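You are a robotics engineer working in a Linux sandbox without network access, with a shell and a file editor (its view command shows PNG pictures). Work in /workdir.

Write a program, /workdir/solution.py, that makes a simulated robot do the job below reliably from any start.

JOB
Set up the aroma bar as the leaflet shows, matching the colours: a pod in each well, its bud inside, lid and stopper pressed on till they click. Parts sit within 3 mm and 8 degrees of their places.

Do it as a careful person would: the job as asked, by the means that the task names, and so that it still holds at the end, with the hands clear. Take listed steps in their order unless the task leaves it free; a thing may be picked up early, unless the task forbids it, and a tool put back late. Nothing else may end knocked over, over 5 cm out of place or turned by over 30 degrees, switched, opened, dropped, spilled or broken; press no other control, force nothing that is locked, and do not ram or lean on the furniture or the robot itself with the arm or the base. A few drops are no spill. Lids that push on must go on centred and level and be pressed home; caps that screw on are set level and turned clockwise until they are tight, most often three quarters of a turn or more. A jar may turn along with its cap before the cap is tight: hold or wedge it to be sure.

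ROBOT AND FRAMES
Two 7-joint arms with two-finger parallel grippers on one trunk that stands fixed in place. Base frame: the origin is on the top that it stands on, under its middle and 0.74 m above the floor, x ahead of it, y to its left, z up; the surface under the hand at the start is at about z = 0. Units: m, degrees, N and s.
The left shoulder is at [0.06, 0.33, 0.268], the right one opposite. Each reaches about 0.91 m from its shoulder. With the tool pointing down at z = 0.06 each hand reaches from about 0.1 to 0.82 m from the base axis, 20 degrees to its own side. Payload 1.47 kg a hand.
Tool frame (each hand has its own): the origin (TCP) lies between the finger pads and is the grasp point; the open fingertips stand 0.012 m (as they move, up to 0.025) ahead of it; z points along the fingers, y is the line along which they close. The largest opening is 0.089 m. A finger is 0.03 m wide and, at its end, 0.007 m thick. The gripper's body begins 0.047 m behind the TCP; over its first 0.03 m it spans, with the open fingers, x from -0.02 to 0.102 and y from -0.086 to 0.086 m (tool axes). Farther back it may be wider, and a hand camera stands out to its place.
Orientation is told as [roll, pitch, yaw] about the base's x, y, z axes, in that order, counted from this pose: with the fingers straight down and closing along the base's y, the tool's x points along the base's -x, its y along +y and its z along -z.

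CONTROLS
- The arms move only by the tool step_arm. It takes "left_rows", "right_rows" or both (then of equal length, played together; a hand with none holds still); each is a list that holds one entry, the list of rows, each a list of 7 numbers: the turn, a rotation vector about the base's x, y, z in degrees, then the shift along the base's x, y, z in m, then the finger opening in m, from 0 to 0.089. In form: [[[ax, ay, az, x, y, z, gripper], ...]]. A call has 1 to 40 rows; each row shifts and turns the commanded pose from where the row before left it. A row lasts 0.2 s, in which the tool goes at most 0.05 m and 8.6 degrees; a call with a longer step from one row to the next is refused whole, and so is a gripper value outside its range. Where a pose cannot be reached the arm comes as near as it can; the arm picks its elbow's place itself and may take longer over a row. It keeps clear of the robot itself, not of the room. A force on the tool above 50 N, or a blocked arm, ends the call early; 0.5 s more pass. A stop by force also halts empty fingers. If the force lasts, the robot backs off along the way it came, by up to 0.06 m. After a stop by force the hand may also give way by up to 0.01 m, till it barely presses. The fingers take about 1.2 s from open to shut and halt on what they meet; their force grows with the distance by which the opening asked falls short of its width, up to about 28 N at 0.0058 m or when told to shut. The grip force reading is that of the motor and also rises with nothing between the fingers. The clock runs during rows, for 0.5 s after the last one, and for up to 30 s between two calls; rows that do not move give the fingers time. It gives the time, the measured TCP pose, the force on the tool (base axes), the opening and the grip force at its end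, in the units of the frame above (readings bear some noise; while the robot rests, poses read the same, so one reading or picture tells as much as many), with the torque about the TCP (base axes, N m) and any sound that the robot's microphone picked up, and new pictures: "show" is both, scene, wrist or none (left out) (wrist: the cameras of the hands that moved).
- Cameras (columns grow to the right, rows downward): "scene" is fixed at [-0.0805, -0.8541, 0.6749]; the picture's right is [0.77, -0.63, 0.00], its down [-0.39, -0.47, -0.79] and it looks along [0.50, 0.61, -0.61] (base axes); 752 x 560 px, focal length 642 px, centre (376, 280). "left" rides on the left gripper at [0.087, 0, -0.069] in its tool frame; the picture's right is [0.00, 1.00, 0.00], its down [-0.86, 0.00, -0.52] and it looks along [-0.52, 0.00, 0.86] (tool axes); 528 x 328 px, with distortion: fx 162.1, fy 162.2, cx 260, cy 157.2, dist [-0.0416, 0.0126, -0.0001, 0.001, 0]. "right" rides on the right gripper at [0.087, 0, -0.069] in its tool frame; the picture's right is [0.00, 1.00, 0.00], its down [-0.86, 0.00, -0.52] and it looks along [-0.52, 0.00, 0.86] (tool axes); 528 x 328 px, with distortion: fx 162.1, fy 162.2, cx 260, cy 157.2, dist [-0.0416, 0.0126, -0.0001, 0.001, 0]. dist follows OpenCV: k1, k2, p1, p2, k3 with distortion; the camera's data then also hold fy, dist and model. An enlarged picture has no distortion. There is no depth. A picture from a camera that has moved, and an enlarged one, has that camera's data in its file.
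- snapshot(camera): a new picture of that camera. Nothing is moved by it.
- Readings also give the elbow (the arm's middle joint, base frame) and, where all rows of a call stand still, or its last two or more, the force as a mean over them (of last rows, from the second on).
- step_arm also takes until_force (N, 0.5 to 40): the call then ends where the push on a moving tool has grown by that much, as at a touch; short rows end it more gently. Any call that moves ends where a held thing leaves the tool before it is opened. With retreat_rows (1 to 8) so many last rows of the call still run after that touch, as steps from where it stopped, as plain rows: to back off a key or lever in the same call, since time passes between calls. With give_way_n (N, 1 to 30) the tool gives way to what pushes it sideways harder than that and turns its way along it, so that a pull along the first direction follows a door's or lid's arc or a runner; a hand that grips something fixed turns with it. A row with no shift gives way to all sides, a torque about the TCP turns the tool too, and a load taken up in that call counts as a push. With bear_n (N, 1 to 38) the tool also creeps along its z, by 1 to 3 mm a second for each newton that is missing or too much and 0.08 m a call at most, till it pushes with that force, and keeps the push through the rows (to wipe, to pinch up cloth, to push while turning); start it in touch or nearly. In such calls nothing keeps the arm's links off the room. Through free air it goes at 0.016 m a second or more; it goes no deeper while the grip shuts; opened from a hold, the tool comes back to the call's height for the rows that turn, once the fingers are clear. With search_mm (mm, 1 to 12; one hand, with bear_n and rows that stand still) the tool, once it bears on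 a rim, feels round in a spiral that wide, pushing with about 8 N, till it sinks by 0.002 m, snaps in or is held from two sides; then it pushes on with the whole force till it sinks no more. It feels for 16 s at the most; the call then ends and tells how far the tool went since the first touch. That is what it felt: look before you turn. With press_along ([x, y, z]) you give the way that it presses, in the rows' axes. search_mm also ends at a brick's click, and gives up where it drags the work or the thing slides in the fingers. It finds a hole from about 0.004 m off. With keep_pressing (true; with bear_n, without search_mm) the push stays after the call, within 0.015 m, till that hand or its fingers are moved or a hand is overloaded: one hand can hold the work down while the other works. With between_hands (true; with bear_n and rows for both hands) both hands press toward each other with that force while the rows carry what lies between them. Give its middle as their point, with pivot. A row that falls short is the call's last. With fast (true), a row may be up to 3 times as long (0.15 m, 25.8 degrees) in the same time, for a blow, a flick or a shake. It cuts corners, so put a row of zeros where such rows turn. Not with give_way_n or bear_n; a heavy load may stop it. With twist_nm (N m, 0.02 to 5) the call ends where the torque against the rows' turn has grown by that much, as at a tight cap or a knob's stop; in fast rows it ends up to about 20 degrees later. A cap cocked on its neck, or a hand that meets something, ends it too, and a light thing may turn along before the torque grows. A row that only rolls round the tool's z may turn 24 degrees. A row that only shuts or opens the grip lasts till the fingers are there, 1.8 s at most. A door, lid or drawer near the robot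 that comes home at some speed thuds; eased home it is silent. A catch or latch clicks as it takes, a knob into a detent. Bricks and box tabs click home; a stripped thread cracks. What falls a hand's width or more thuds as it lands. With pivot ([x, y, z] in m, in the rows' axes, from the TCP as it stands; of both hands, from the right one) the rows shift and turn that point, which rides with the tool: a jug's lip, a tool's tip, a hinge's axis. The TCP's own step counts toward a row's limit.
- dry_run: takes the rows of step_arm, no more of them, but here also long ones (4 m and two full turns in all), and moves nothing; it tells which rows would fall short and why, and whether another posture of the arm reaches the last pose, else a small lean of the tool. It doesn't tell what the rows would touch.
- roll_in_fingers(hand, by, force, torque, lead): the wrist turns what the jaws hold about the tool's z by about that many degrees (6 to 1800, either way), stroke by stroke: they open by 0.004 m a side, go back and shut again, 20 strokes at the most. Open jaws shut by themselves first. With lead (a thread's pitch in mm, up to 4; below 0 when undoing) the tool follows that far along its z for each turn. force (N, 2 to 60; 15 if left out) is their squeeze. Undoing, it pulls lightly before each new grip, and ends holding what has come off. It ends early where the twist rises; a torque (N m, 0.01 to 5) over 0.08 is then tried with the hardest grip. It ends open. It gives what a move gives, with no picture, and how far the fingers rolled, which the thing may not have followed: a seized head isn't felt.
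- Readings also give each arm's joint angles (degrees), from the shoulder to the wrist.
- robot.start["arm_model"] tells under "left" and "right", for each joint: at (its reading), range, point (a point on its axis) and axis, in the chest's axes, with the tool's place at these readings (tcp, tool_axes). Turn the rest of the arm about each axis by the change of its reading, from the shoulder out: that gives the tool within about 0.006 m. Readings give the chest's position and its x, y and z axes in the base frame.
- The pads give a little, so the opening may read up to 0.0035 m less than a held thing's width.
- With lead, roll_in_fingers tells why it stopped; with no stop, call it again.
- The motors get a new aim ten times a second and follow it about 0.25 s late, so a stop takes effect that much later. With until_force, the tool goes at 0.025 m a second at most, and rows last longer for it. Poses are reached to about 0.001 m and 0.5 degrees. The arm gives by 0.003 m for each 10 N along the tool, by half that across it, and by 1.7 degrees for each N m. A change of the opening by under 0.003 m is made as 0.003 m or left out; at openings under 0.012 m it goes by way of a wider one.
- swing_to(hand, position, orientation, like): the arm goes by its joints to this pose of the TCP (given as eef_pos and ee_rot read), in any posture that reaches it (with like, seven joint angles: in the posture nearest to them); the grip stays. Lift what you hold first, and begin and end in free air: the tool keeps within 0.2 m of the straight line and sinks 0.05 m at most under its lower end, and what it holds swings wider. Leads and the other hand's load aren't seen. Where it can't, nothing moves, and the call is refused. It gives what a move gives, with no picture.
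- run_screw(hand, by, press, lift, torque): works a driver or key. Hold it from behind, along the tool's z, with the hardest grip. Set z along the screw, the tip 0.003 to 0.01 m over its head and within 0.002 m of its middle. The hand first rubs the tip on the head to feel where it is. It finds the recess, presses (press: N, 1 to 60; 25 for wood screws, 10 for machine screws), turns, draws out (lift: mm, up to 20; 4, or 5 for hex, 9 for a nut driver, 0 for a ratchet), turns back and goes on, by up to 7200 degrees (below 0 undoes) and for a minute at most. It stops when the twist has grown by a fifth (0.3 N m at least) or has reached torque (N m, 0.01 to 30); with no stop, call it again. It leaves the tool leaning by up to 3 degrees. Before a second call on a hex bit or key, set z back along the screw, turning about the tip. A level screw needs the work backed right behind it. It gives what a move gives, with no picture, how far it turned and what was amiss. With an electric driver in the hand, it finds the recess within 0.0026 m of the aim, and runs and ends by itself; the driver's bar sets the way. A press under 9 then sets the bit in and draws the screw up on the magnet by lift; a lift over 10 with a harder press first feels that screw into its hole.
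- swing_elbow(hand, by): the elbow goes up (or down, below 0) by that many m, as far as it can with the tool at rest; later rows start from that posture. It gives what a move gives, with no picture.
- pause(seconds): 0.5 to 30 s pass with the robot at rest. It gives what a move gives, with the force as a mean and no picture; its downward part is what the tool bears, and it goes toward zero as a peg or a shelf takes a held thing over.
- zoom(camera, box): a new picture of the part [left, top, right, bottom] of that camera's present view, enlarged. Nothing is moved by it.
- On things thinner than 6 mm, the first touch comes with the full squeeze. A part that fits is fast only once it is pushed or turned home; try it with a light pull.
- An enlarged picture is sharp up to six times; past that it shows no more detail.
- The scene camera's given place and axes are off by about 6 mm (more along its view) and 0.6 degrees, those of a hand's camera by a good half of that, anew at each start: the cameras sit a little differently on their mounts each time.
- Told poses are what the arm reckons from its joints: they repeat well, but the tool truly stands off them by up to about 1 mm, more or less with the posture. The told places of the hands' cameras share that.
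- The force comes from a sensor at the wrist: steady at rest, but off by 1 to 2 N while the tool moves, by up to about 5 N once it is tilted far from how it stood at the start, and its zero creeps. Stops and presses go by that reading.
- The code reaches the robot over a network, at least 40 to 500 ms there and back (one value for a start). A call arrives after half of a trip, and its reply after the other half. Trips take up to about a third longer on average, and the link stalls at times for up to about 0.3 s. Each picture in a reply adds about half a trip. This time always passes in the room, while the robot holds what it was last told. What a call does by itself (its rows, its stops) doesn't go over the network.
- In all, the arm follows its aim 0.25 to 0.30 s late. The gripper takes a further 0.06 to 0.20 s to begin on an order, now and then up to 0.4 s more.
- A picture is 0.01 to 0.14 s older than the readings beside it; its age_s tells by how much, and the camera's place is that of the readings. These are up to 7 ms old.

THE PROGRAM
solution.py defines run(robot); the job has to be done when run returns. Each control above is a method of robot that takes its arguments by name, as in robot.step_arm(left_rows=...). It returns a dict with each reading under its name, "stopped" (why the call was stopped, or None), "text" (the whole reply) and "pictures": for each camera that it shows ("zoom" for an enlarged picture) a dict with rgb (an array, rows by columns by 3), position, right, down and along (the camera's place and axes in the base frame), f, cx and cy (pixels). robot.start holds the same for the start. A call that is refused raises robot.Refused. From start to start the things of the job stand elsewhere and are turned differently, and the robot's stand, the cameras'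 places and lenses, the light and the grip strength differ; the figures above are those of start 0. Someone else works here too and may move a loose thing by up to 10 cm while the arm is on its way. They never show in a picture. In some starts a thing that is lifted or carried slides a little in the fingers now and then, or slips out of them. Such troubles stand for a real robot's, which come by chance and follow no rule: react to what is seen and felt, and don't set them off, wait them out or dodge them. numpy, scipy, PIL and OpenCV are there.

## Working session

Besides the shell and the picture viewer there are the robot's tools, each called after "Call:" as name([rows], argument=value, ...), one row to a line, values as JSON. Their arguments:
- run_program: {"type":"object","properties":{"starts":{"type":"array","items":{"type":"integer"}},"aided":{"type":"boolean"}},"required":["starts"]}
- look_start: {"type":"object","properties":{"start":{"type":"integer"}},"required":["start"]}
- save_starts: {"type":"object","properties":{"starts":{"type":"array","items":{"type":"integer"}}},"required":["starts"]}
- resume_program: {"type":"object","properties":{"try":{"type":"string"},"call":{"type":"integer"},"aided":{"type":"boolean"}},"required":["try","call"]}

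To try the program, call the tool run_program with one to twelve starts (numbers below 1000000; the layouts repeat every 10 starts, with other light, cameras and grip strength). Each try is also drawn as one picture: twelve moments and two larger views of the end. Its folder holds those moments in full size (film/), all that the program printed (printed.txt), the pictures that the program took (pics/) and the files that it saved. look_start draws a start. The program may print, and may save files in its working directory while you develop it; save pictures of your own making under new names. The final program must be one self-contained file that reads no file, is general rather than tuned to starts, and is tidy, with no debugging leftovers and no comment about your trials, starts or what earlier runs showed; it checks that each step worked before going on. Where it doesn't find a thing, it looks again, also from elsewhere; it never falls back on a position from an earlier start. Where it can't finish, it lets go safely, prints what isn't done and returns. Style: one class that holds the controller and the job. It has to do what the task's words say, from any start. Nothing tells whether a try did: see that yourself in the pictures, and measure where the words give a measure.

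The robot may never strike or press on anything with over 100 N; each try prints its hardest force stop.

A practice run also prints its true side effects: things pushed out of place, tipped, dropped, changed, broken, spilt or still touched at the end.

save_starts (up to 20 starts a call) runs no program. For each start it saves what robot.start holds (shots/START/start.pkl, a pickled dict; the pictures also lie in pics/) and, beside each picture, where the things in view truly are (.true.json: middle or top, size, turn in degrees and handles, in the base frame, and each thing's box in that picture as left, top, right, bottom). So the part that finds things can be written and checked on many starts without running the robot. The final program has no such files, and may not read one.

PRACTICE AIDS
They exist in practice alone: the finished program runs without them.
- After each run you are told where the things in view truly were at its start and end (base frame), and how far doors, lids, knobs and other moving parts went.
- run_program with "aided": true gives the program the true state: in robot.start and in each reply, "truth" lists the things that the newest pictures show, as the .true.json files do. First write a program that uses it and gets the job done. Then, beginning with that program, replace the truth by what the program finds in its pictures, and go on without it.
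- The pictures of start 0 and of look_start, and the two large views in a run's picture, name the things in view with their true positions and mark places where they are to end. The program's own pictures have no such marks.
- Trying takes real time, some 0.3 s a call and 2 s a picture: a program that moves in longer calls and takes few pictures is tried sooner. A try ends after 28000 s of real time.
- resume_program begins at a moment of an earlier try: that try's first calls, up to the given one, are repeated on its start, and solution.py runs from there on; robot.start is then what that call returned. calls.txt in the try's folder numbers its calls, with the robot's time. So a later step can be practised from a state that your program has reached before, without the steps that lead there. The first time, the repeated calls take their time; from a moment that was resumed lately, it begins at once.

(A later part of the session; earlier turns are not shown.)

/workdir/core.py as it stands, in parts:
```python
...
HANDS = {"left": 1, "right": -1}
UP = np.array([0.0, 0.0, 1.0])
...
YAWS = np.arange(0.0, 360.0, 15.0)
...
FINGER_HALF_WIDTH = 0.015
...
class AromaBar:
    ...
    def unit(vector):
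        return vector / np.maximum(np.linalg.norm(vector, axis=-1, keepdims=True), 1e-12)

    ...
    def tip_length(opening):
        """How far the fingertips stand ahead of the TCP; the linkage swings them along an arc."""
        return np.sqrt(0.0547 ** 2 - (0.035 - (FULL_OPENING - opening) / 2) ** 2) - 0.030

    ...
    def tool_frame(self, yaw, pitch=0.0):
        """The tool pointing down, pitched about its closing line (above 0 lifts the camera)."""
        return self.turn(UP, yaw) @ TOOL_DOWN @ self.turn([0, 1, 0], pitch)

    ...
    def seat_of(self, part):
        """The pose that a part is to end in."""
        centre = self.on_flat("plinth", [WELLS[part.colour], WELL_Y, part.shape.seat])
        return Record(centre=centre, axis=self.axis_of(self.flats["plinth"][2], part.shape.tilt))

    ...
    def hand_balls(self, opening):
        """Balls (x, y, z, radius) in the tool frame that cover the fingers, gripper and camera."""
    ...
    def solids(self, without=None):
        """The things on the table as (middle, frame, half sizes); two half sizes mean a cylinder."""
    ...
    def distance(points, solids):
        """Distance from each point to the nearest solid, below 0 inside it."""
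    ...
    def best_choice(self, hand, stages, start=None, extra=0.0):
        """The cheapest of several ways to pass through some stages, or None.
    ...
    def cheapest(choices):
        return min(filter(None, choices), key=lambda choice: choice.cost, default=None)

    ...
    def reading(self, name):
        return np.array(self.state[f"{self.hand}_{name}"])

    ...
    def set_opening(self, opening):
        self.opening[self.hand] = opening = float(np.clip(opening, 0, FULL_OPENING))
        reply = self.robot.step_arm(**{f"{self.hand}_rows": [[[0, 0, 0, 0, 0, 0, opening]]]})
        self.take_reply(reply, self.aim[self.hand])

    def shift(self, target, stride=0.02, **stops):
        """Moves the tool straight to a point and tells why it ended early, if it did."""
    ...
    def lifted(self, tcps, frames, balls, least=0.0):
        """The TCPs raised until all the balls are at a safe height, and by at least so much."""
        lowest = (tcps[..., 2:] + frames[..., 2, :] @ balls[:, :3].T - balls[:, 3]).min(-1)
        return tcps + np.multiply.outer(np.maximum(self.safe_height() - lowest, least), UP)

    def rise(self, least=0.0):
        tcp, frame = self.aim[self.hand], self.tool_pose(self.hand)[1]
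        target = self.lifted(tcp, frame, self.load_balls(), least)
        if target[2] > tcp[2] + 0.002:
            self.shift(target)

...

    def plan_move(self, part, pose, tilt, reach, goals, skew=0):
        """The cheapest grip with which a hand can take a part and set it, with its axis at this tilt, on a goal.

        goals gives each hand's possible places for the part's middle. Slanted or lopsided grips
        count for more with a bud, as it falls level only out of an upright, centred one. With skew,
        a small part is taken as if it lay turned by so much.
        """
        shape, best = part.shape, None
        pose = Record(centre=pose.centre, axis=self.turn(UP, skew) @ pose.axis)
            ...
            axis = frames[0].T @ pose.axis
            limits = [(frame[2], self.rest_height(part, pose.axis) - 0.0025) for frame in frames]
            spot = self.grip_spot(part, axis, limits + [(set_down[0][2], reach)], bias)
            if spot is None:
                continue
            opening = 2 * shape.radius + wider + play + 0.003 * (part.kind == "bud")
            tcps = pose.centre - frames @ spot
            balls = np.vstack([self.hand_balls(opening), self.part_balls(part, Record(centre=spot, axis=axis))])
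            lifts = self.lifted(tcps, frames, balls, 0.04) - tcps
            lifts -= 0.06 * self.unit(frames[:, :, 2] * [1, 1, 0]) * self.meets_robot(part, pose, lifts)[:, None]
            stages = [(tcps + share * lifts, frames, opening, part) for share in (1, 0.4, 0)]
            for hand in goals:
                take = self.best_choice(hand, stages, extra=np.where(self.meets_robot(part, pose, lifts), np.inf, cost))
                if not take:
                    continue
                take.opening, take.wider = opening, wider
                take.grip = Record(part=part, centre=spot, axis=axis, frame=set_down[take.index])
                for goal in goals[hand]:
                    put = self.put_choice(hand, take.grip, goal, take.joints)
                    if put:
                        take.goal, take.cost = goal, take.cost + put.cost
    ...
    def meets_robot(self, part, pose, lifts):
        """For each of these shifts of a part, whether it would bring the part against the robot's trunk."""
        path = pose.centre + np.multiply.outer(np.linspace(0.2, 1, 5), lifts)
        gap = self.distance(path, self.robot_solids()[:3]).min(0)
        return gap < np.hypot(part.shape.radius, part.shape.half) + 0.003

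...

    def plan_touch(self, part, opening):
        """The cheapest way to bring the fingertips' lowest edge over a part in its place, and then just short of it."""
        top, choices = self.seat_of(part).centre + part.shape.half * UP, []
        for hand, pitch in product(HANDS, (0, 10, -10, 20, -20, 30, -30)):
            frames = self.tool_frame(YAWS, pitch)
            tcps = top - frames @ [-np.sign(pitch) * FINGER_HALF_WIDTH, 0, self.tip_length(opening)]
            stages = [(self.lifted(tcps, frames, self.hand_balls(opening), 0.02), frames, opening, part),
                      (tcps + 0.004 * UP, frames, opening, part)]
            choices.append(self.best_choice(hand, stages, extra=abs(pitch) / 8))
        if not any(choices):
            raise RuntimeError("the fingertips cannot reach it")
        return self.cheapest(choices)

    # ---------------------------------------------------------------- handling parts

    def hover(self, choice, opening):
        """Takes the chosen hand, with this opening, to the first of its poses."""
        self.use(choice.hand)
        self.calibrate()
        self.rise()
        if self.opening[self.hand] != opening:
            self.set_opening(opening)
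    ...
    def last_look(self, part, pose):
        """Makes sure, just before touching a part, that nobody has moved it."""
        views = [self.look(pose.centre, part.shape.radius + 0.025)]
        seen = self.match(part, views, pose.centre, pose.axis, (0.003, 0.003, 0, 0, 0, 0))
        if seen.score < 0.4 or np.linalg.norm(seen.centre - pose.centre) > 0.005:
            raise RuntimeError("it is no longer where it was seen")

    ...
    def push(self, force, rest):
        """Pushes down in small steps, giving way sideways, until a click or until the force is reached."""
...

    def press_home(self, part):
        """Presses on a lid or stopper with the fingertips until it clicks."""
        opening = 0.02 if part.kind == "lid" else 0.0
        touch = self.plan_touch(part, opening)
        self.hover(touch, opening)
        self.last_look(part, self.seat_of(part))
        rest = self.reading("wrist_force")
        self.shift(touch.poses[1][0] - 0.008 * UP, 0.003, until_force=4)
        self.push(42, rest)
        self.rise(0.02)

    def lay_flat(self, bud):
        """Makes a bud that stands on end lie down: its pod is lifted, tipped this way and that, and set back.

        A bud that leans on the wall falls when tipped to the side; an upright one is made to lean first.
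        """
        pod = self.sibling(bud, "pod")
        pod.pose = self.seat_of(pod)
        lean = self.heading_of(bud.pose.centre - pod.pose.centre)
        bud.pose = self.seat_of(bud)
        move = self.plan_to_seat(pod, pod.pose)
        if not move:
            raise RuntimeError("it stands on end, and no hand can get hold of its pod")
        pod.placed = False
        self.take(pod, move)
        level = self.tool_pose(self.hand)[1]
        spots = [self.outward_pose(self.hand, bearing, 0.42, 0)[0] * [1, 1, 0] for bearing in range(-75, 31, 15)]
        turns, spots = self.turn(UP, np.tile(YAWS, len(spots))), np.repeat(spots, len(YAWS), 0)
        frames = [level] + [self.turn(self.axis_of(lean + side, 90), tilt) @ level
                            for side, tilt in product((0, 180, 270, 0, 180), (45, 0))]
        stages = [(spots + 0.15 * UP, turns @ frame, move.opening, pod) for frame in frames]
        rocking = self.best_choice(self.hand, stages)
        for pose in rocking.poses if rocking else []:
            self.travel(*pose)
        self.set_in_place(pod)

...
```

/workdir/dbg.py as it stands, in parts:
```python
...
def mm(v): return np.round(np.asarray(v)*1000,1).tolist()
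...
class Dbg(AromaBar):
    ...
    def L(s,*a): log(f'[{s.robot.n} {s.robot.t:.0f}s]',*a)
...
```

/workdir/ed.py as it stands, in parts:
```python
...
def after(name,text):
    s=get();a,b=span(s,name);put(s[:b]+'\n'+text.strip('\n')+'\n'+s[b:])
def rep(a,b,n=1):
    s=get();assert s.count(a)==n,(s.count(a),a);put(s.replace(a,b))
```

View /workdir/v/o.png

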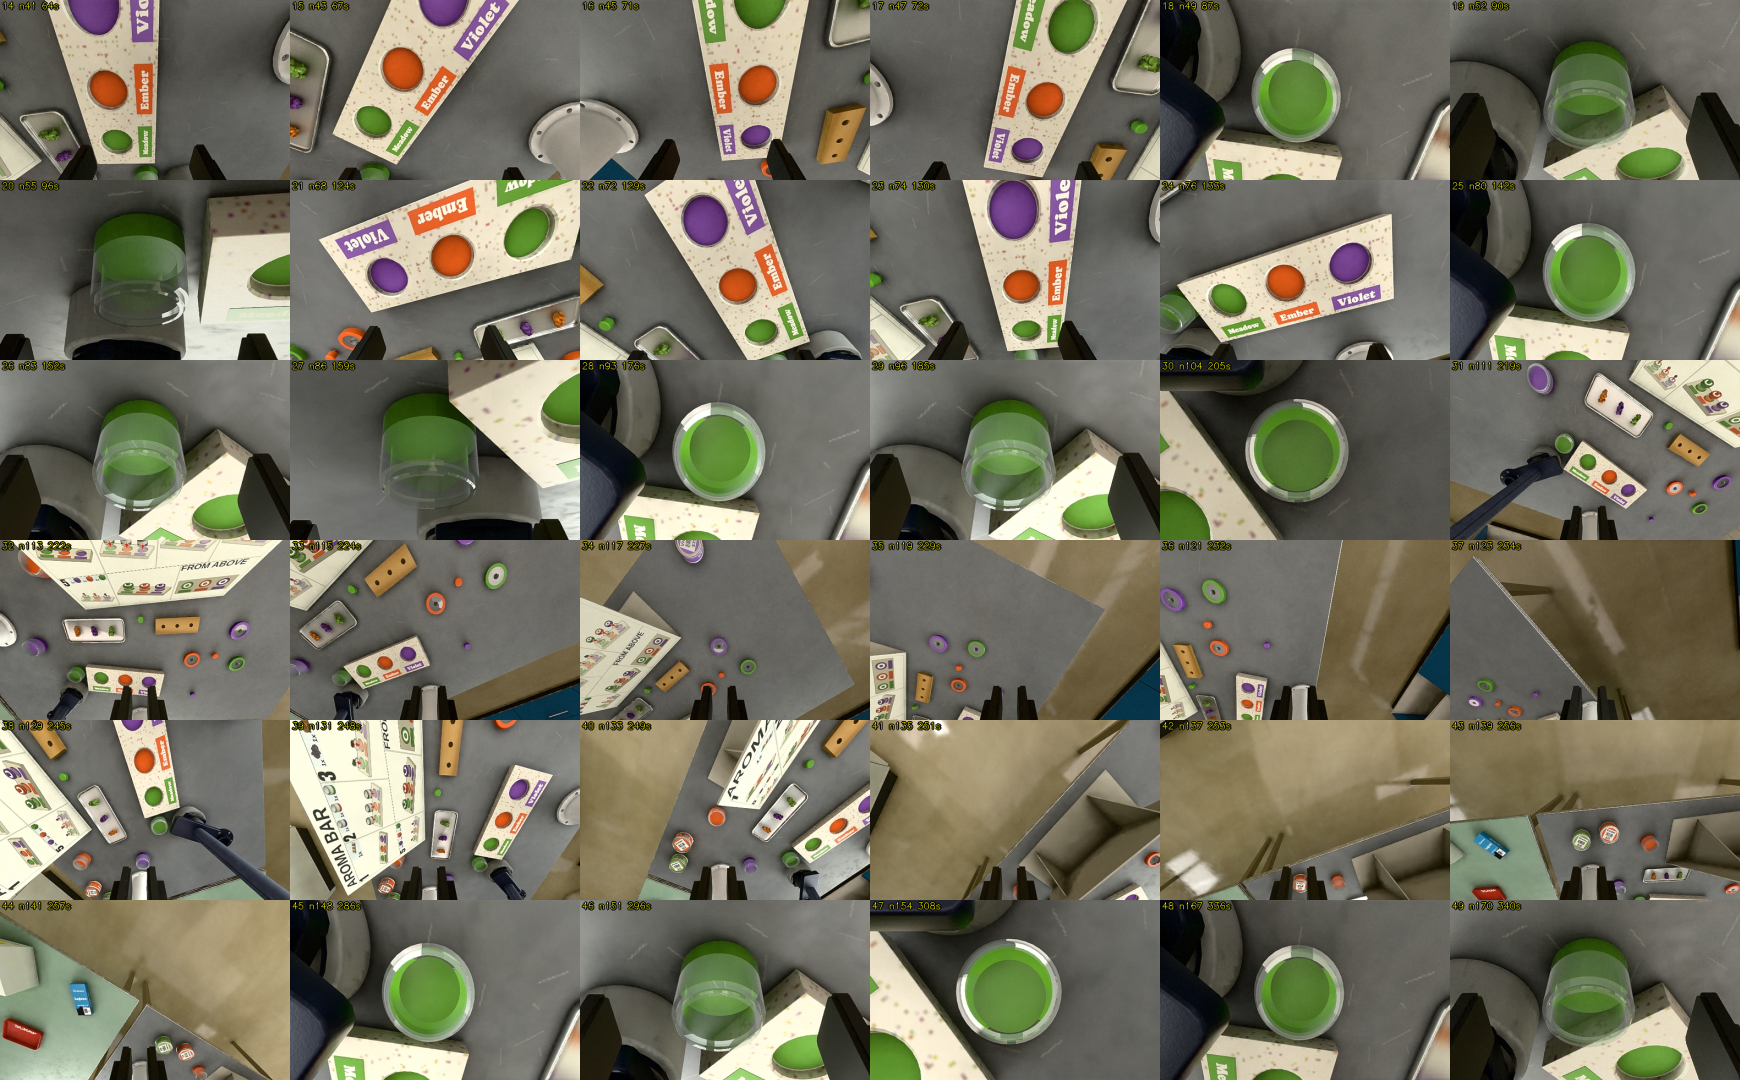

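```bash
cd /workdir && cat ed.py && python3 - <<'E'
s=open('core.py').read()
old=s[s.index('    def plan_touch('):s.index('    # ---------------------------------------------------------------- handling parts')]
new='''    def plan_touch(self, part, wide, narrow):
        """The cheapest way to hover with wide fingers over a part in its place and bring narrow ones just short of it."""
        top, choices = self.seat_of(part).centre + part.shape.half * UP, []
        for hand, pitch in product(HANDS, (0, 10, -10, 20, -20, 30, -30)):
            frames = self.tool_frame(YAWS, pitch)
            tcps = top - frames @ [-np.sign(pitch) * FINGER_HALF_WIDTH, 0, self.tip_length(narrow)]
            stages = [(self.lifted(tcps, frames, self.hand_balls(narrow), 0.02), frames, wide, part),
                      (tcps + 0.004 * UP, frames, narrow, part)]
            choices.append(self.best_choice(hand, stages, extra=abs(pitch) / 8))
        if not any(choices):
            raise RuntimeError("the fingertips cannot reach it")
        return self.cheapest(choices)

'''
s=s.replace(old,new)
old=s[s.index('    def press_home('):s.index('    def lay_flat(')]
new='''    def press_home(self, part):
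        """Presses on a lid or stopper until it clicks; the fingers close only after the last look, as they hide it."""
        wide, narrow = 2 * part.shape.radius + 0.016, 0.02 if part.kind == "lid" else 0.0
        touch = self.plan_touch(part, wide, narrow)
        self.hover(touch, wide)
        try:
            self.last_look(part, self.seat_of(part))
        except RuntimeError:
            self.shunned[self.hand].append(touch.joints)
            raise
        self.set_opening(narrow)
        rest = self.reading("wrist_force")
        self.shift(touch.poses[1][0] - 0.008 * UP, 0.003, until_force=4)
        self.push(42, rest)
        self.rise(0.02)

'''
s=s.replace(old,new)
open('core.py','w').write(s)
E
awk 'length>120' core.py
cat > t9.py <<'E'

class T9(Dbg):
    def prepare(s):
        for p in s.parts:
            if p.kind!='stopper': p.placed=True
        super().prepare()
        for p in s.parts:
            if p.placed or p.colour=='green': p.pose=s.seat_of(p);p.handled=True
JOB=T9
E
cat core.py dbg.py t9.py > solution.py
```

```text
import re
def get(): return open('core.py').read()
def put(s): open('core.py','w').write(s)
def span(s,name):
    m=re.search(r'(    @staticmethod\n)?    def %s\('%name,s); assert m,name
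    e=re.search(r'\n\n(    def |    @|    # -----|\ndef )',s[m.end():])
    return m.start(),m.end()+e.start()+1
def method(name,text):
    s=get();a,b=span(s,name)
    put(s[:a]+text.strip('\n')+'\n'+s[b:] if text.strip() else s[:a]+s[b+1:])
def after(name,text):
    s=get();a,b=span(s,name);put(s[:b]+'\n'+text.strip('\n')+'\n'+s[b:])
def rep(a,b,n=1):
    s=get();assert s.count(a)==n,(s.count(a),a);put(s.replace(a,b))
        """The cheapest way to hover with wide fingers over a part in its place and bring narrow ones just short of it."""
```

Call:
resume_program(try="049_start143", call=488, aided=true)

```text
start 143: the program ran to its end; ended at 880 s after 147 calls; force stops 0; side effects: none; picture: runs/050_start143/film.png
truly, at the start (base frame, m): aroma plinth middle [0.248, -0.205, 0.014], turned 75.0 degrees; aroma pod middle [0.189, -0.001, 0.024], turned 105.0 degrees; sample bud middle [0.378, -0.021, 0.014], turned 31.0 degrees; sample bud middle [0.304, 0.065, 0.014], turned 43.0 degrees; aroma pod middle [0.336, 0.215, 0.024], turned -77.0 degrees; sample bud middle [0.341, 0.022, 0.014], turned 55.0 degrees; pod lid middle [0.566, -0.501, 0.007], turned -120.0 degrees; pod stopper middle [0.757, -0.366, 0.011], turned 103.0 degrees; pod lid middle [0.766, -0.186, 0.007], turned -140.0 degrees; pod stopper middle [0.431, -0.077, 0.011], turned 165.0 degrees; pod lid middle [0.416, -0.366, 0.007], turned -153.0 degrees; pod stopper middle [0.564, -0.401, 0.011], turned 29.0 degrees; leaflet middle [0.593, 0.042, 0.133], turned -45.0 degrees; sample dish middle [0.34, 0.021, 0.006], turned -49.0 degrees; stopper block middle [0.545, -0.184, 0.008], turned -45.0 degrees; flower tin middle [0.339, 0.354, 0.023], turned -73.0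 degrees
truly, at the end (base frame, m): aroma plinth middle [0.248, -0.205, 0.014], turned 75.0 degrees; aroma pod middle [0.212, -0.294, 0.042], turned -2.0 degrees; sample bud middle [0.217, -0.29, 0.044], turned -61.0 degrees; aroma pod middle [0.237, -0.202, 0.042], turned 149.0 degrees; sample bud middle [0.232, -0.206, 0.044], turned -53.0 degrees; aroma pod middle [0.262, -0.111, 0.042], turned -32.0 degrees; sample bud middle [0.259, -0.109, 0.044], turned 30.0 degrees; pod lid middle [0.212, -0.294, 0.067], turned 136.0 degrees; pod stopper middle [0.212, -0.294, 0.078], turned -92.0 degrees; pod lid middle [0.237, -0.202, 0.067], turned 69.0 degrees; pod stopper middle [0.237, -0.202, 0.078], turned 72.0 degrees; pod lid middle [0.262, -0.111, 0.067], turned -96.0 degrees; pod stopper middle [0.262, -0.111, 0.078], turned 133.0 degrees; vape box middle [0.007, 0.658, 0.011], turned -11.0 degrees
The aroma bar is set up.
```

```bash
cd /workdir && grep -E "lastlook|heard|INSTALLED|FAILED|PRINT|push" runs/050_start143/log.txt | cut -c1-160; python3 - <<'E'
from ed import *
rep('"""The cheapest way to hover with wide fingers over a part in its place and bring narrow ones just short of it."""','"""The cheapest way to hover, fingers wide, over a part in its place and then nearly touch it, fingers narrow."""')
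rep('"""The cheapest way to hover, fingers wide, over a part in its place and then nearly touch it, fingers narrow."""','"""The cheapest way to hover over a part in its place, fingers wide, and nearly touch it, fingers narrow."""')
E
awk 'length>120' core.py
cat > t10.py <<'E'

class T10(Dbg):
    maxbad=8
    def shift(s,t,*a,**k):
        r=super().shift(t,*a,**k)
        if k: s.L('    shift',mm(s.reading('eef_pos')-t),mm(t),r[:90],s.reading('wrist_force'),s.reading('torque'),s.reading('ee_rot'))
        return r
    def is_due(s,p): return p.name=='green pod' and not p.placed
JOB=T10
E
cat core.py dbg.py t10.py > solution.py
```

```text
[55 766s]   lastlook stopper 0.81 [-1.5, 0.1, 0.0]
  [60] heard snap [[0.5, -0.3, 0.7], [-6.5, -0.6, 22.1]]
[61 773s]   push 42 [0.9, -0.1, -1.4] z 0.1165 True
[62 774s] INSTALLED green stopper cpu 0.9
[71 787s]   lastlook stopper 0.95 [-0.3, -0.7, 0.0]
[74 793s]   lastlook stopper 0.94 [0.3, -0.9, 0.0]
[85 807s]   push 7 [-0.7, 0.4, 0.0] z 0.1053 False
[95 817s]   lastlook stopper 0.75 [0.6, 1.7, 0.0]
  [100] heard snap [[0.4, -0.1, 0.6], [-4.8, -5.4, 18.7]]
[101 824s]   push 42 [-0.2, -0.2, -1.1] z 0.1129 True
[102 825s] INSTALLED orange stopper cpu 2.5
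[112 837s]   lastlook stopper 0.97 [-0.2, 0.9, 0.0]
[115 843s]   lastlook stopper 0.95 [0.1, -0.5, 0.0]
[126 858s]   push 7 [0.3, 0.2, 0.0] z 0.1008 False
[136 867s]   lastlook stopper 0.82 [-1.0, -0.3, 0.0]
  [140] heard snap [[0.4, 0.1, 0.5], [-2.5, -1.1, 10.1]]
[141 874s]   push 42 [-0.2, -0.3, -1.3] z 0.1129 True
[142 875s] INSTALLED violet stopper cpu 1.4
PRINT The aroma bar is set up.
```

Call:
resume_program(try="049_start148", call=52, aided=true)

```text
start 148: the program ran to its end; ended at 457 s after 191 calls; force stops 0; side effects: none; picture: runs/051_start148/film.png
truly, at the start (base frame, m): aroma plinth middle [0.253, -0.114, 0.014], turned -54.0 degrees; aroma pod middle [0.092, 0.039, 0.024], turned -36.0 degrees; sample bud middle [0.317, 0.035, 0.014], turned 33.0 degrees; aroma pod middle [0.331, 0.277, 0.024], turned 97.0 degrees; sample bud middle [0.239, 0.118, 0.014], turned 45.0 degrees; aroma pod middle [0.097, 0.199, 0.024], turned 148.0 degrees; sample bud middle [0.278, 0.077, 0.014], turned 57.0 degrees; pod lid middle [0.536, -0.396, 0.007], turned 159.0 degrees; pod stopper middle [0.409, -0.011, 0.011], turned 71.0 degrees; pod lid middle [0.43, -0.252, 0.007], turned -35.0 degrees; pod stopper middle [0.498, -0.299, 0.011], turned -12.0 degrees; pod lid middle [0.604, -0.283, 0.007], turned 139.0 degrees; pod stopper middle [0.328, -0.393, 0.011], turned 162.0 degrees; leaflet middle [0.534, 0.062, 0.133], turned -43.0 degrees; sample dish middle [0.277, 0.076, 0.006], turned -47.0 degrees; stopper block middle [0.474, -0.113, 0.008], turned -45.0 degrees
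truly, at the end (base frame, m): aroma plinth middle [0.187, -0.126, 0.014], turned -54.0 degrees; aroma pod middle [0.142, -0.043, 0.042], turned -125.0 degrees; sample bud middle [0.317, 0.035, 0.014], turned 33.0 degrees; aroma pod middle [0.331, 0.277, 0.024], turned 97.0 degrees; sample bud middle [0.239, 0.118, 0.014], turned 45.0 degrees; aroma pod middle [0.097, 0.199, 0.024], turned 148.0 degrees; sample bud middle [0.278, 0.077, 0.014], turned 57.0 degrees; pod lid middle [0.536, -0.396, 0.007], turned 159.0 degrees; pod stopper middle [0.409, -0.011, 0.011], turned 71.0 degrees; pod lid middle [0.43, -0.252, 0.007], turned -35.0 degrees; pod stopper middle [0.498, -0.299, 0.011], turned -12.0 degrees; pod lid middle [0.604, -0.283, 0.007], turned 139.0 degrees; pod stopper middle [0.328, -0.393, 0.011], turned 162.0 degrees; flower tin middle [0.184, 0.481, 0.023], turned -80.0 degrees
Not done: orange pod, violet pod, green bud, orange bud, violet bud, green lid, orange lid, violet lid, green stopper, orange stopper, violet stopper.
```

```bash
cd /workdir && grep -v "    sv " runs/051_start148/log.txt | cut -c1-260
```

```text
[49 166s]   plinth [187.2, -126.0] 305.84 [0.98 0.96 0.93 0.94] ([0.187, -0.126, 0.014], -54.0)
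[49 166s] calib right [3.3, -2.2, 0.5] [-0.04  0.22  0.03]
[49 166s] survey cpu 12.0 {'plinth': [0.187, -0.126, 305.839], 'leaflet': [0.471, -0.003, -41.75], 'block': [0.476, -0.111, 133.7], 'dish': [0.28, 0.076, 133.8]} [[0.19, 0.49], [0.28, 0.42], [0.86, -0.19]]
[54 182s] locate green pod [92.0, 38.8, 24.0] tilt 0 hd -173 sc 0.73 | err [-0.0, -0.2, -0.0] true tilt 0 yaw -36.0
[54 182s]   take right cost 6.2 tilt 30 -> 30 wider -0.0 spot [9.5, 0.0, 15.5] goal [141.3, -42.0, 42.0] [72.0, 10.0, 0.0, 141.0, 41.0, 47.0, 39.0]
[57 188s]   lastlook pod 0.60 [-0.5, -0.2, 0.0]
[58 191s]     shift [-0.3, -0.6, -0.2] [115.5, 38.8, 67.8]  [ 0.5 -0.1 -0.1] [0.01 0.07 0.01] [-1.00e-01 -2.97e+01 -1.80e+02]
[59 193s]     shift [7.1, 0.5, 9.2] [91.5, 38.8, 42.2] stopped in row 8 (right hand): the force on the tool changed by as much as was asked; the  [-1.2  0.6  2.6] [-0.1   0.18 -0.1 ] [  0.  -29.8 179.9]
PRINT The green pod: the fingers met something.
[67 208s] locate green pod [92.2, 38.8, 24.0] tilt 0 hd -168 sc 0.71 | err [0.2, -0.2, -0.0] true tilt 0 yaw -36.0
[67 208s]   take right cost 6.6 tilt 30 -> 30 wider -0.0 spot [-9.5, 0.0, 15.5] goal [141.3, -42.0, 42.0] [72.0, 10.0, 0.0, 141.0, 41.0, 47.0, -141.0]
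[71 220s]   lastlook pod 0.79 [-0.3, -0.3, -0.0]
[72 222s]     shift [-0.6, 0.1, 0.4] [115.7, 38.8, 67.8]  [ 0.7  0.  -0.3] [-0.01  0.12  0.  ] [-0.1 30.1  0. ]
[73 225s]     shift [8.0, 1.1, 9.0] [91.7, 38.8, 42.2] stopped in row 8 (right hand): the force on the tool changed by as much as was asked; the  [0.2 0.2 0.5] [-0.03  0.11 -0.02] [-0.2 30.1  0. ]
PRINT The green pod: the fingers met something.
[94 266s]   plinth [187.3, -125.8] 305.9 [0.97 0.97 0.97 0.96] ([0.187, -0.126, 0.014], -54.0)
[94 266s] calib left [3.5, -3.4, 3.5] [-0.19  0.02  0.14]
[100 284s] locate green pod [91.9, 38.7, 24.0] tilt 0 hd 131 sc 0.72 | err [-0.1, -0.3, -0.0] true tilt 0 yaw -36.0
[100 284s]   take left cost 6.5 tilt 30 -> 30 wider -0.0 spot [9.5, 0.0, 15.5] goal [141.3, -41.8, 42.0] [68.0, -1.0, 0.0, 155.0, 40.0, 46.0, 34.0]
[103 292s]   lastlook pod 0.60 [-1.0, 0.2, 0.0]
[104 295s]     shift [-0.2, 0.3, -0.2] [115.4, 38.7, 67.8]  [-0.1  0.5 -0.2] [-0.04  0.    0.  ] [  -0.2  -29.9 -179.9]
[105 297s]     shift [5.9, 0.7, 8.1] [91.4, 38.7, 42.2] stopped in row 9 (left hand): the force on the tool changed by as much as was asked; the c [-1.8  2.1  0.8] [-0.08  0.1  -0.07] [ -0.2 -30.  179.9]
PRINT The green pod: the fingers met something.
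[140 343s] survey cpu 12.8 {'plinth': [0.188, -0.128, 305.35], 'leaflet': [0.471, -0.011, -42.05], 'block': [0.473, -0.114, 132.3], 'dish': [0.28, 0.076, 132.75]} [[0.19, 0.48], [0.27, 0.43]]
[149 379s] locate green pod [92.0, 38.6, 24.0] tilt 0 hd -167 sc 0.72 | err [-0.0, -0.4, -0.0] true tilt 0 yaw -36.0
[149 379s]   take left cost 7.1 tilt 30 -> 30 wider -0.0 spot [-9.5, 0.0, 15.5] goal [143.2, -43.1, 42.0] [68.0, -1.0, 0.0, 155.0, 40.0, 46.0, -146.0]
[152 391s]   lastlook pod 0.78 [-0.0, 0.1, -0.0]
[153 394s]     shift [0.3, 0.1, -0.4] [115.5, 38.6, 67.8]  [ 0.4  0.2 -0.1] [-0.02  0.05 -0.01] [-0.1 30.   0.2]
[154 396s]     shift [7.6, -0.2, 8.9] [91.5, 38.6, 42.2] stopped in row 8 (left hand): the force on the tool changed by as much as was asked; the c [-0.5  0.4  1. ] [-0.1   0.03 -0.03] [-0.2 30.   0.1]
PRINT The green pod: the fingers met something.
[162 414s] locate green pod [92.1, 38.6, 24.0] tilt 0 hd -2 sc 0.71 | err [0.1, -0.4, -0.0] true tilt 0 yaw -36.0
[162 414s]   take left cost 10.7 tilt 30 -> 30 wider -0.0 spot [9.5, 0.0, 15.5] goal [143.2, -43.1, 42.0] [76.0, -11.0, 0.0, 168.0, 77.0, 26.0, 49.0]
[165 422s]   lastlook pod 0.59 [0.1, 0.8, 0.0]
[166 425s]     shift [-0.1, -0.4, 0.1] [108.7, 55.3, 67.8]  [0.4 0.3 0. ] [-0.02  0.06 -0.01] [  -0.2  -30.2 -135. ]
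[167 428s]     shift [-0.6, 0.1, 0.6] [91.7, 38.3, 42.2]  [0.2 1.9 0.1] [-0.05  0.07  0.  ] [-1.000e-01 -3.020e+01 -1.349e+02]
[168 428s]   lastlook pod 0.60 [-0.0, 0.6, 0.0]
[170 431s]   held [9.9, -0.0, 16.4] ('true', [9.5, 0.3, 16.8], 0) cmd 0.044 0.0552 27.6
[172 433s]   plinth [187.2, -125.7] 305.9 [0.97] ([0.187, -0.126, 0.014], -54.0)
[174 436s]     shift [-0.3, 0.5, -0.6] [142.0, -42.3, 74.2]  [ 0.1  0.2 -0.1] [-0.04 -0.01 -0.04] [ -0.2 -30.  135.3]
[176 439s]     shift [-0.5, 0.0, 13.9] [142.4, -42.8, 54.2] stopped in row 6 (left hand): the force on the tool changed by as much as was asked; the c [0.  1.  0.9] [-0.1   0.02  0.  ] [ -0.2 -29.9 135.3]
[176 439s]   lower [-0.1, -0.5, 6.9]
[178 441s]   push 7 [-0.2, 0.4, -0.6] z 0.0675 False
[178 441s]   letgo ('true', [9.8, 0.3, 15.7], 0) [9.9, -0.0, 16.4]
[185 448s]   seated green pod True [0.2, 0.4, 0.0] [142.6, -42.1, 42.0] tilt 0 hd -104 sc 0.51 | err [0.6, 0.9, 0.0] true tilt 0 yaw -125.0
[185 448s] locate green pod [142.6, -42.1, 42.0] tilt 0 hd -104 sc 0.51 | err [0.6, 0.9, 0.0] true tilt 0 yaw -125.0
[185 448s] INSTALLED green pod cpu 55.7
PRINT Not done: orange pod, violet pod, green bud, orange bud, violet bud, green lid, orange lid, violet lid, green stopper, orange stopper, violet stopper.
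```

```bash
cd /workdir && python3 - <<'E'
from ed import *
rep('''            lifts = self.lifted(tcps, frames, balls, 0.04) - tcps
            lifts -= 0.06 * self.unit(frames[:, :, 2] * [1, 1, 0]) * self.meets_robot(part, pose, lifts)[:, None]
''','''            lifts, blocked = self.ways_out(part, pose, tcps, frames, balls)
''')
rep('extra=np.where(self.meets_robot(part, pose, lifts), np.inf, cost))','extra=np.where(blocked, np.inf, cost))')
after('plan_move','''
    def ways_out(self, part, pose, tcps, frames, balls):
        """For each grip, the shift that lifts a part clear, at a slant if the trunk overhangs, and if it is blocked."""
        lifts = self.lifted(tcps, frames, balls, 0.04) - tcps
        slanted = self.meets_robot(part, pose, lifts)
        lifts -= 0.06 * self.unit(frames[:, :, 2] * [1, 1, 0]) * slanted[:, None]
        middles = tcps[slanted, None] + balls[:, :3] @ frames[slanted].transpose(0, 2, 1)
        path = middles + np.multiply.outer(np.linspace(0, 1, 21), lifts[slanted, None])
        gaps = self.distance(path, self.solids(part)) - balls[:, 3]
        blocked = self.meets_robot(part, pose, lifts)
        blocked[slanted] |= (gaps < np.minimum(gaps[0], 0) - 0.0005).any((0, 2))
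        return lifts, blocked
''')
E
awk 'length>120' core.py; cat core.py dbg.py t10.py > solution.py; export OMP_NUM_THREADS=1 OPENBLAS_NUM_THREADS=1; nproc; (time timeout 560 python3 mock.py "range(10)") 2>&1 | tail -30 | cut -c1-200
```

```text
1
0: ok n=347 cpu=19 
1: ok n=300 cpu=40 
2: ok n=284 cpu=24 
3: ok n=287 cpu=32 
4: ok n=277 cpu=29 
5: ok n=302 cpu=34 noway right [54.9, -109.4, 90.5] -> [-60.0, -122.8, 90.5]
6: ok n=284 cpu=20 
7: ok n=298 cpu=25 
8: ok n=300 cpu=26 
9: ok n=277 cpu=15 

real	2m15.400s
user	4m20.962s
sys	0m2.967s
```

Call:
resume_program(try="049_start148", call=52, aided=true)

```text
start 148: the program ran to its end; ended at 252 s after 88 calls; force stops 0; side effects: none; picture: runs/052_start148/film.png
truly, at the start (base frame, m): aroma plinth middle [0.253, -0.114, 0.014], turned -54.0 degrees; aroma pod middle [0.092, 0.039, 0.024], turned -36.0 degrees; sample bud middle [0.317, 0.035, 0.014], turned 33.0 degrees; aroma pod middle [0.331, 0.277, 0.024], turned 97.0 degrees; sample bud middle [0.239, 0.118, 0.014], turned 45.0 degrees; aroma pod middle [0.097, 0.199, 0.024], turned 148.0 degrees; sample bud middle [0.278, 0.077, 0.014], turned 57.0 degrees; pod lid middle [0.536, -0.396, 0.007], turned 159.0 degrees; pod stopper middle [0.409, -0.011, 0.011], turned 71.0 degrees; pod lid middle [0.43, -0.252, 0.007], turned -35.0 degrees; pod stopper middle [0.498, -0.299, 0.011], turned -12.0 degrees; pod lid middle [0.604, -0.283, 0.007], turned 139.0 degrees; pod stopper middle [0.328, -0.393, 0.011], turned 162.0 degrees; leaflet middle [0.534, 0.062, 0.133], turned -43.0 degrees; sample dish middle [0.277, 0.076, 0.006], turned -47.0 degrees; stopper block middle [0.474, -0.113, 0.008], turned -45.0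 degrees
truly, at the end (base frame, m): aroma plinth middle [0.187, -0.126, 0.014], turned -54.0 degrees; aroma pod middle [0.141, -0.041, 0.042], turned -36.0 degrees; sample bud middle [0.317, 0.035, 0.014], turned 33.0 degrees; aroma pod middle [0.331, 0.277, 0.024], turned 97.0 degrees; sample bud middle [0.239, 0.118, 0.014], turned 45.0 degrees; aroma pod middle [0.097, 0.199, 0.024], turned 148.0 degrees; sample bud middle [0.278, 0.077, 0.014], turned 57.0 degrees; pod lid middle [0.536, -0.396, 0.007], turned 159.0 degrees; pod stopper middle [0.409, -0.011, 0.011], turned 71.0 degrees; pod lid middle [0.43, -0.252, 0.007], turned -35.0 degrees; pod stopper middle [0.498, -0.299, 0.011], turned -12.0 degrees; pod lid middle [0.604, -0.283, 0.007], turned 139.0 degrees; pod stopper middle [0.328, -0.393, 0.011], turned 162.0 degrees; flower tin middle [0.184, 0.481, 0.023], turned -80.0 degrees
Not done: orange pod, violet pod, green bud, orange bud, violet bud, green lid, orange lid, violet lid, green stopper, orange stopper, violet stopper.
```

```bash
cd /workdir && grep -v "    sv " runs/052_start148/log.txt | cut -c1-200 | grep -E "take|PRINT|INSTALL|lastlook"; cp core.py core_v10.py; cp core.py solution.py
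```

```text
PRINT The green pod: no hand can get hold of it.
[60 211s]   take right cost 9.0 tilt 20 -> 20 wider -0.0 spot [-8.0, 0.0, 21.5] goal [141.6, -41.9, 42.0] [78.0, 14.0, 0.0, 132.0, 14.0, 52.0, 23.0]
[63 219s]   lastlook pod 0.61 [0.2, 1.0, 0.0]
[66 224s]   lastlook pod 0.58 [0.2, 0.9, 0.0]
[83 246s] INSTALLED green pod cpu 30.6
PRINT Not done: orange pod, violet pod, green bud, orange bud, violet bud, green lid, orange lid, violet lid, green stopper, orange stopper, violet stopper.
```

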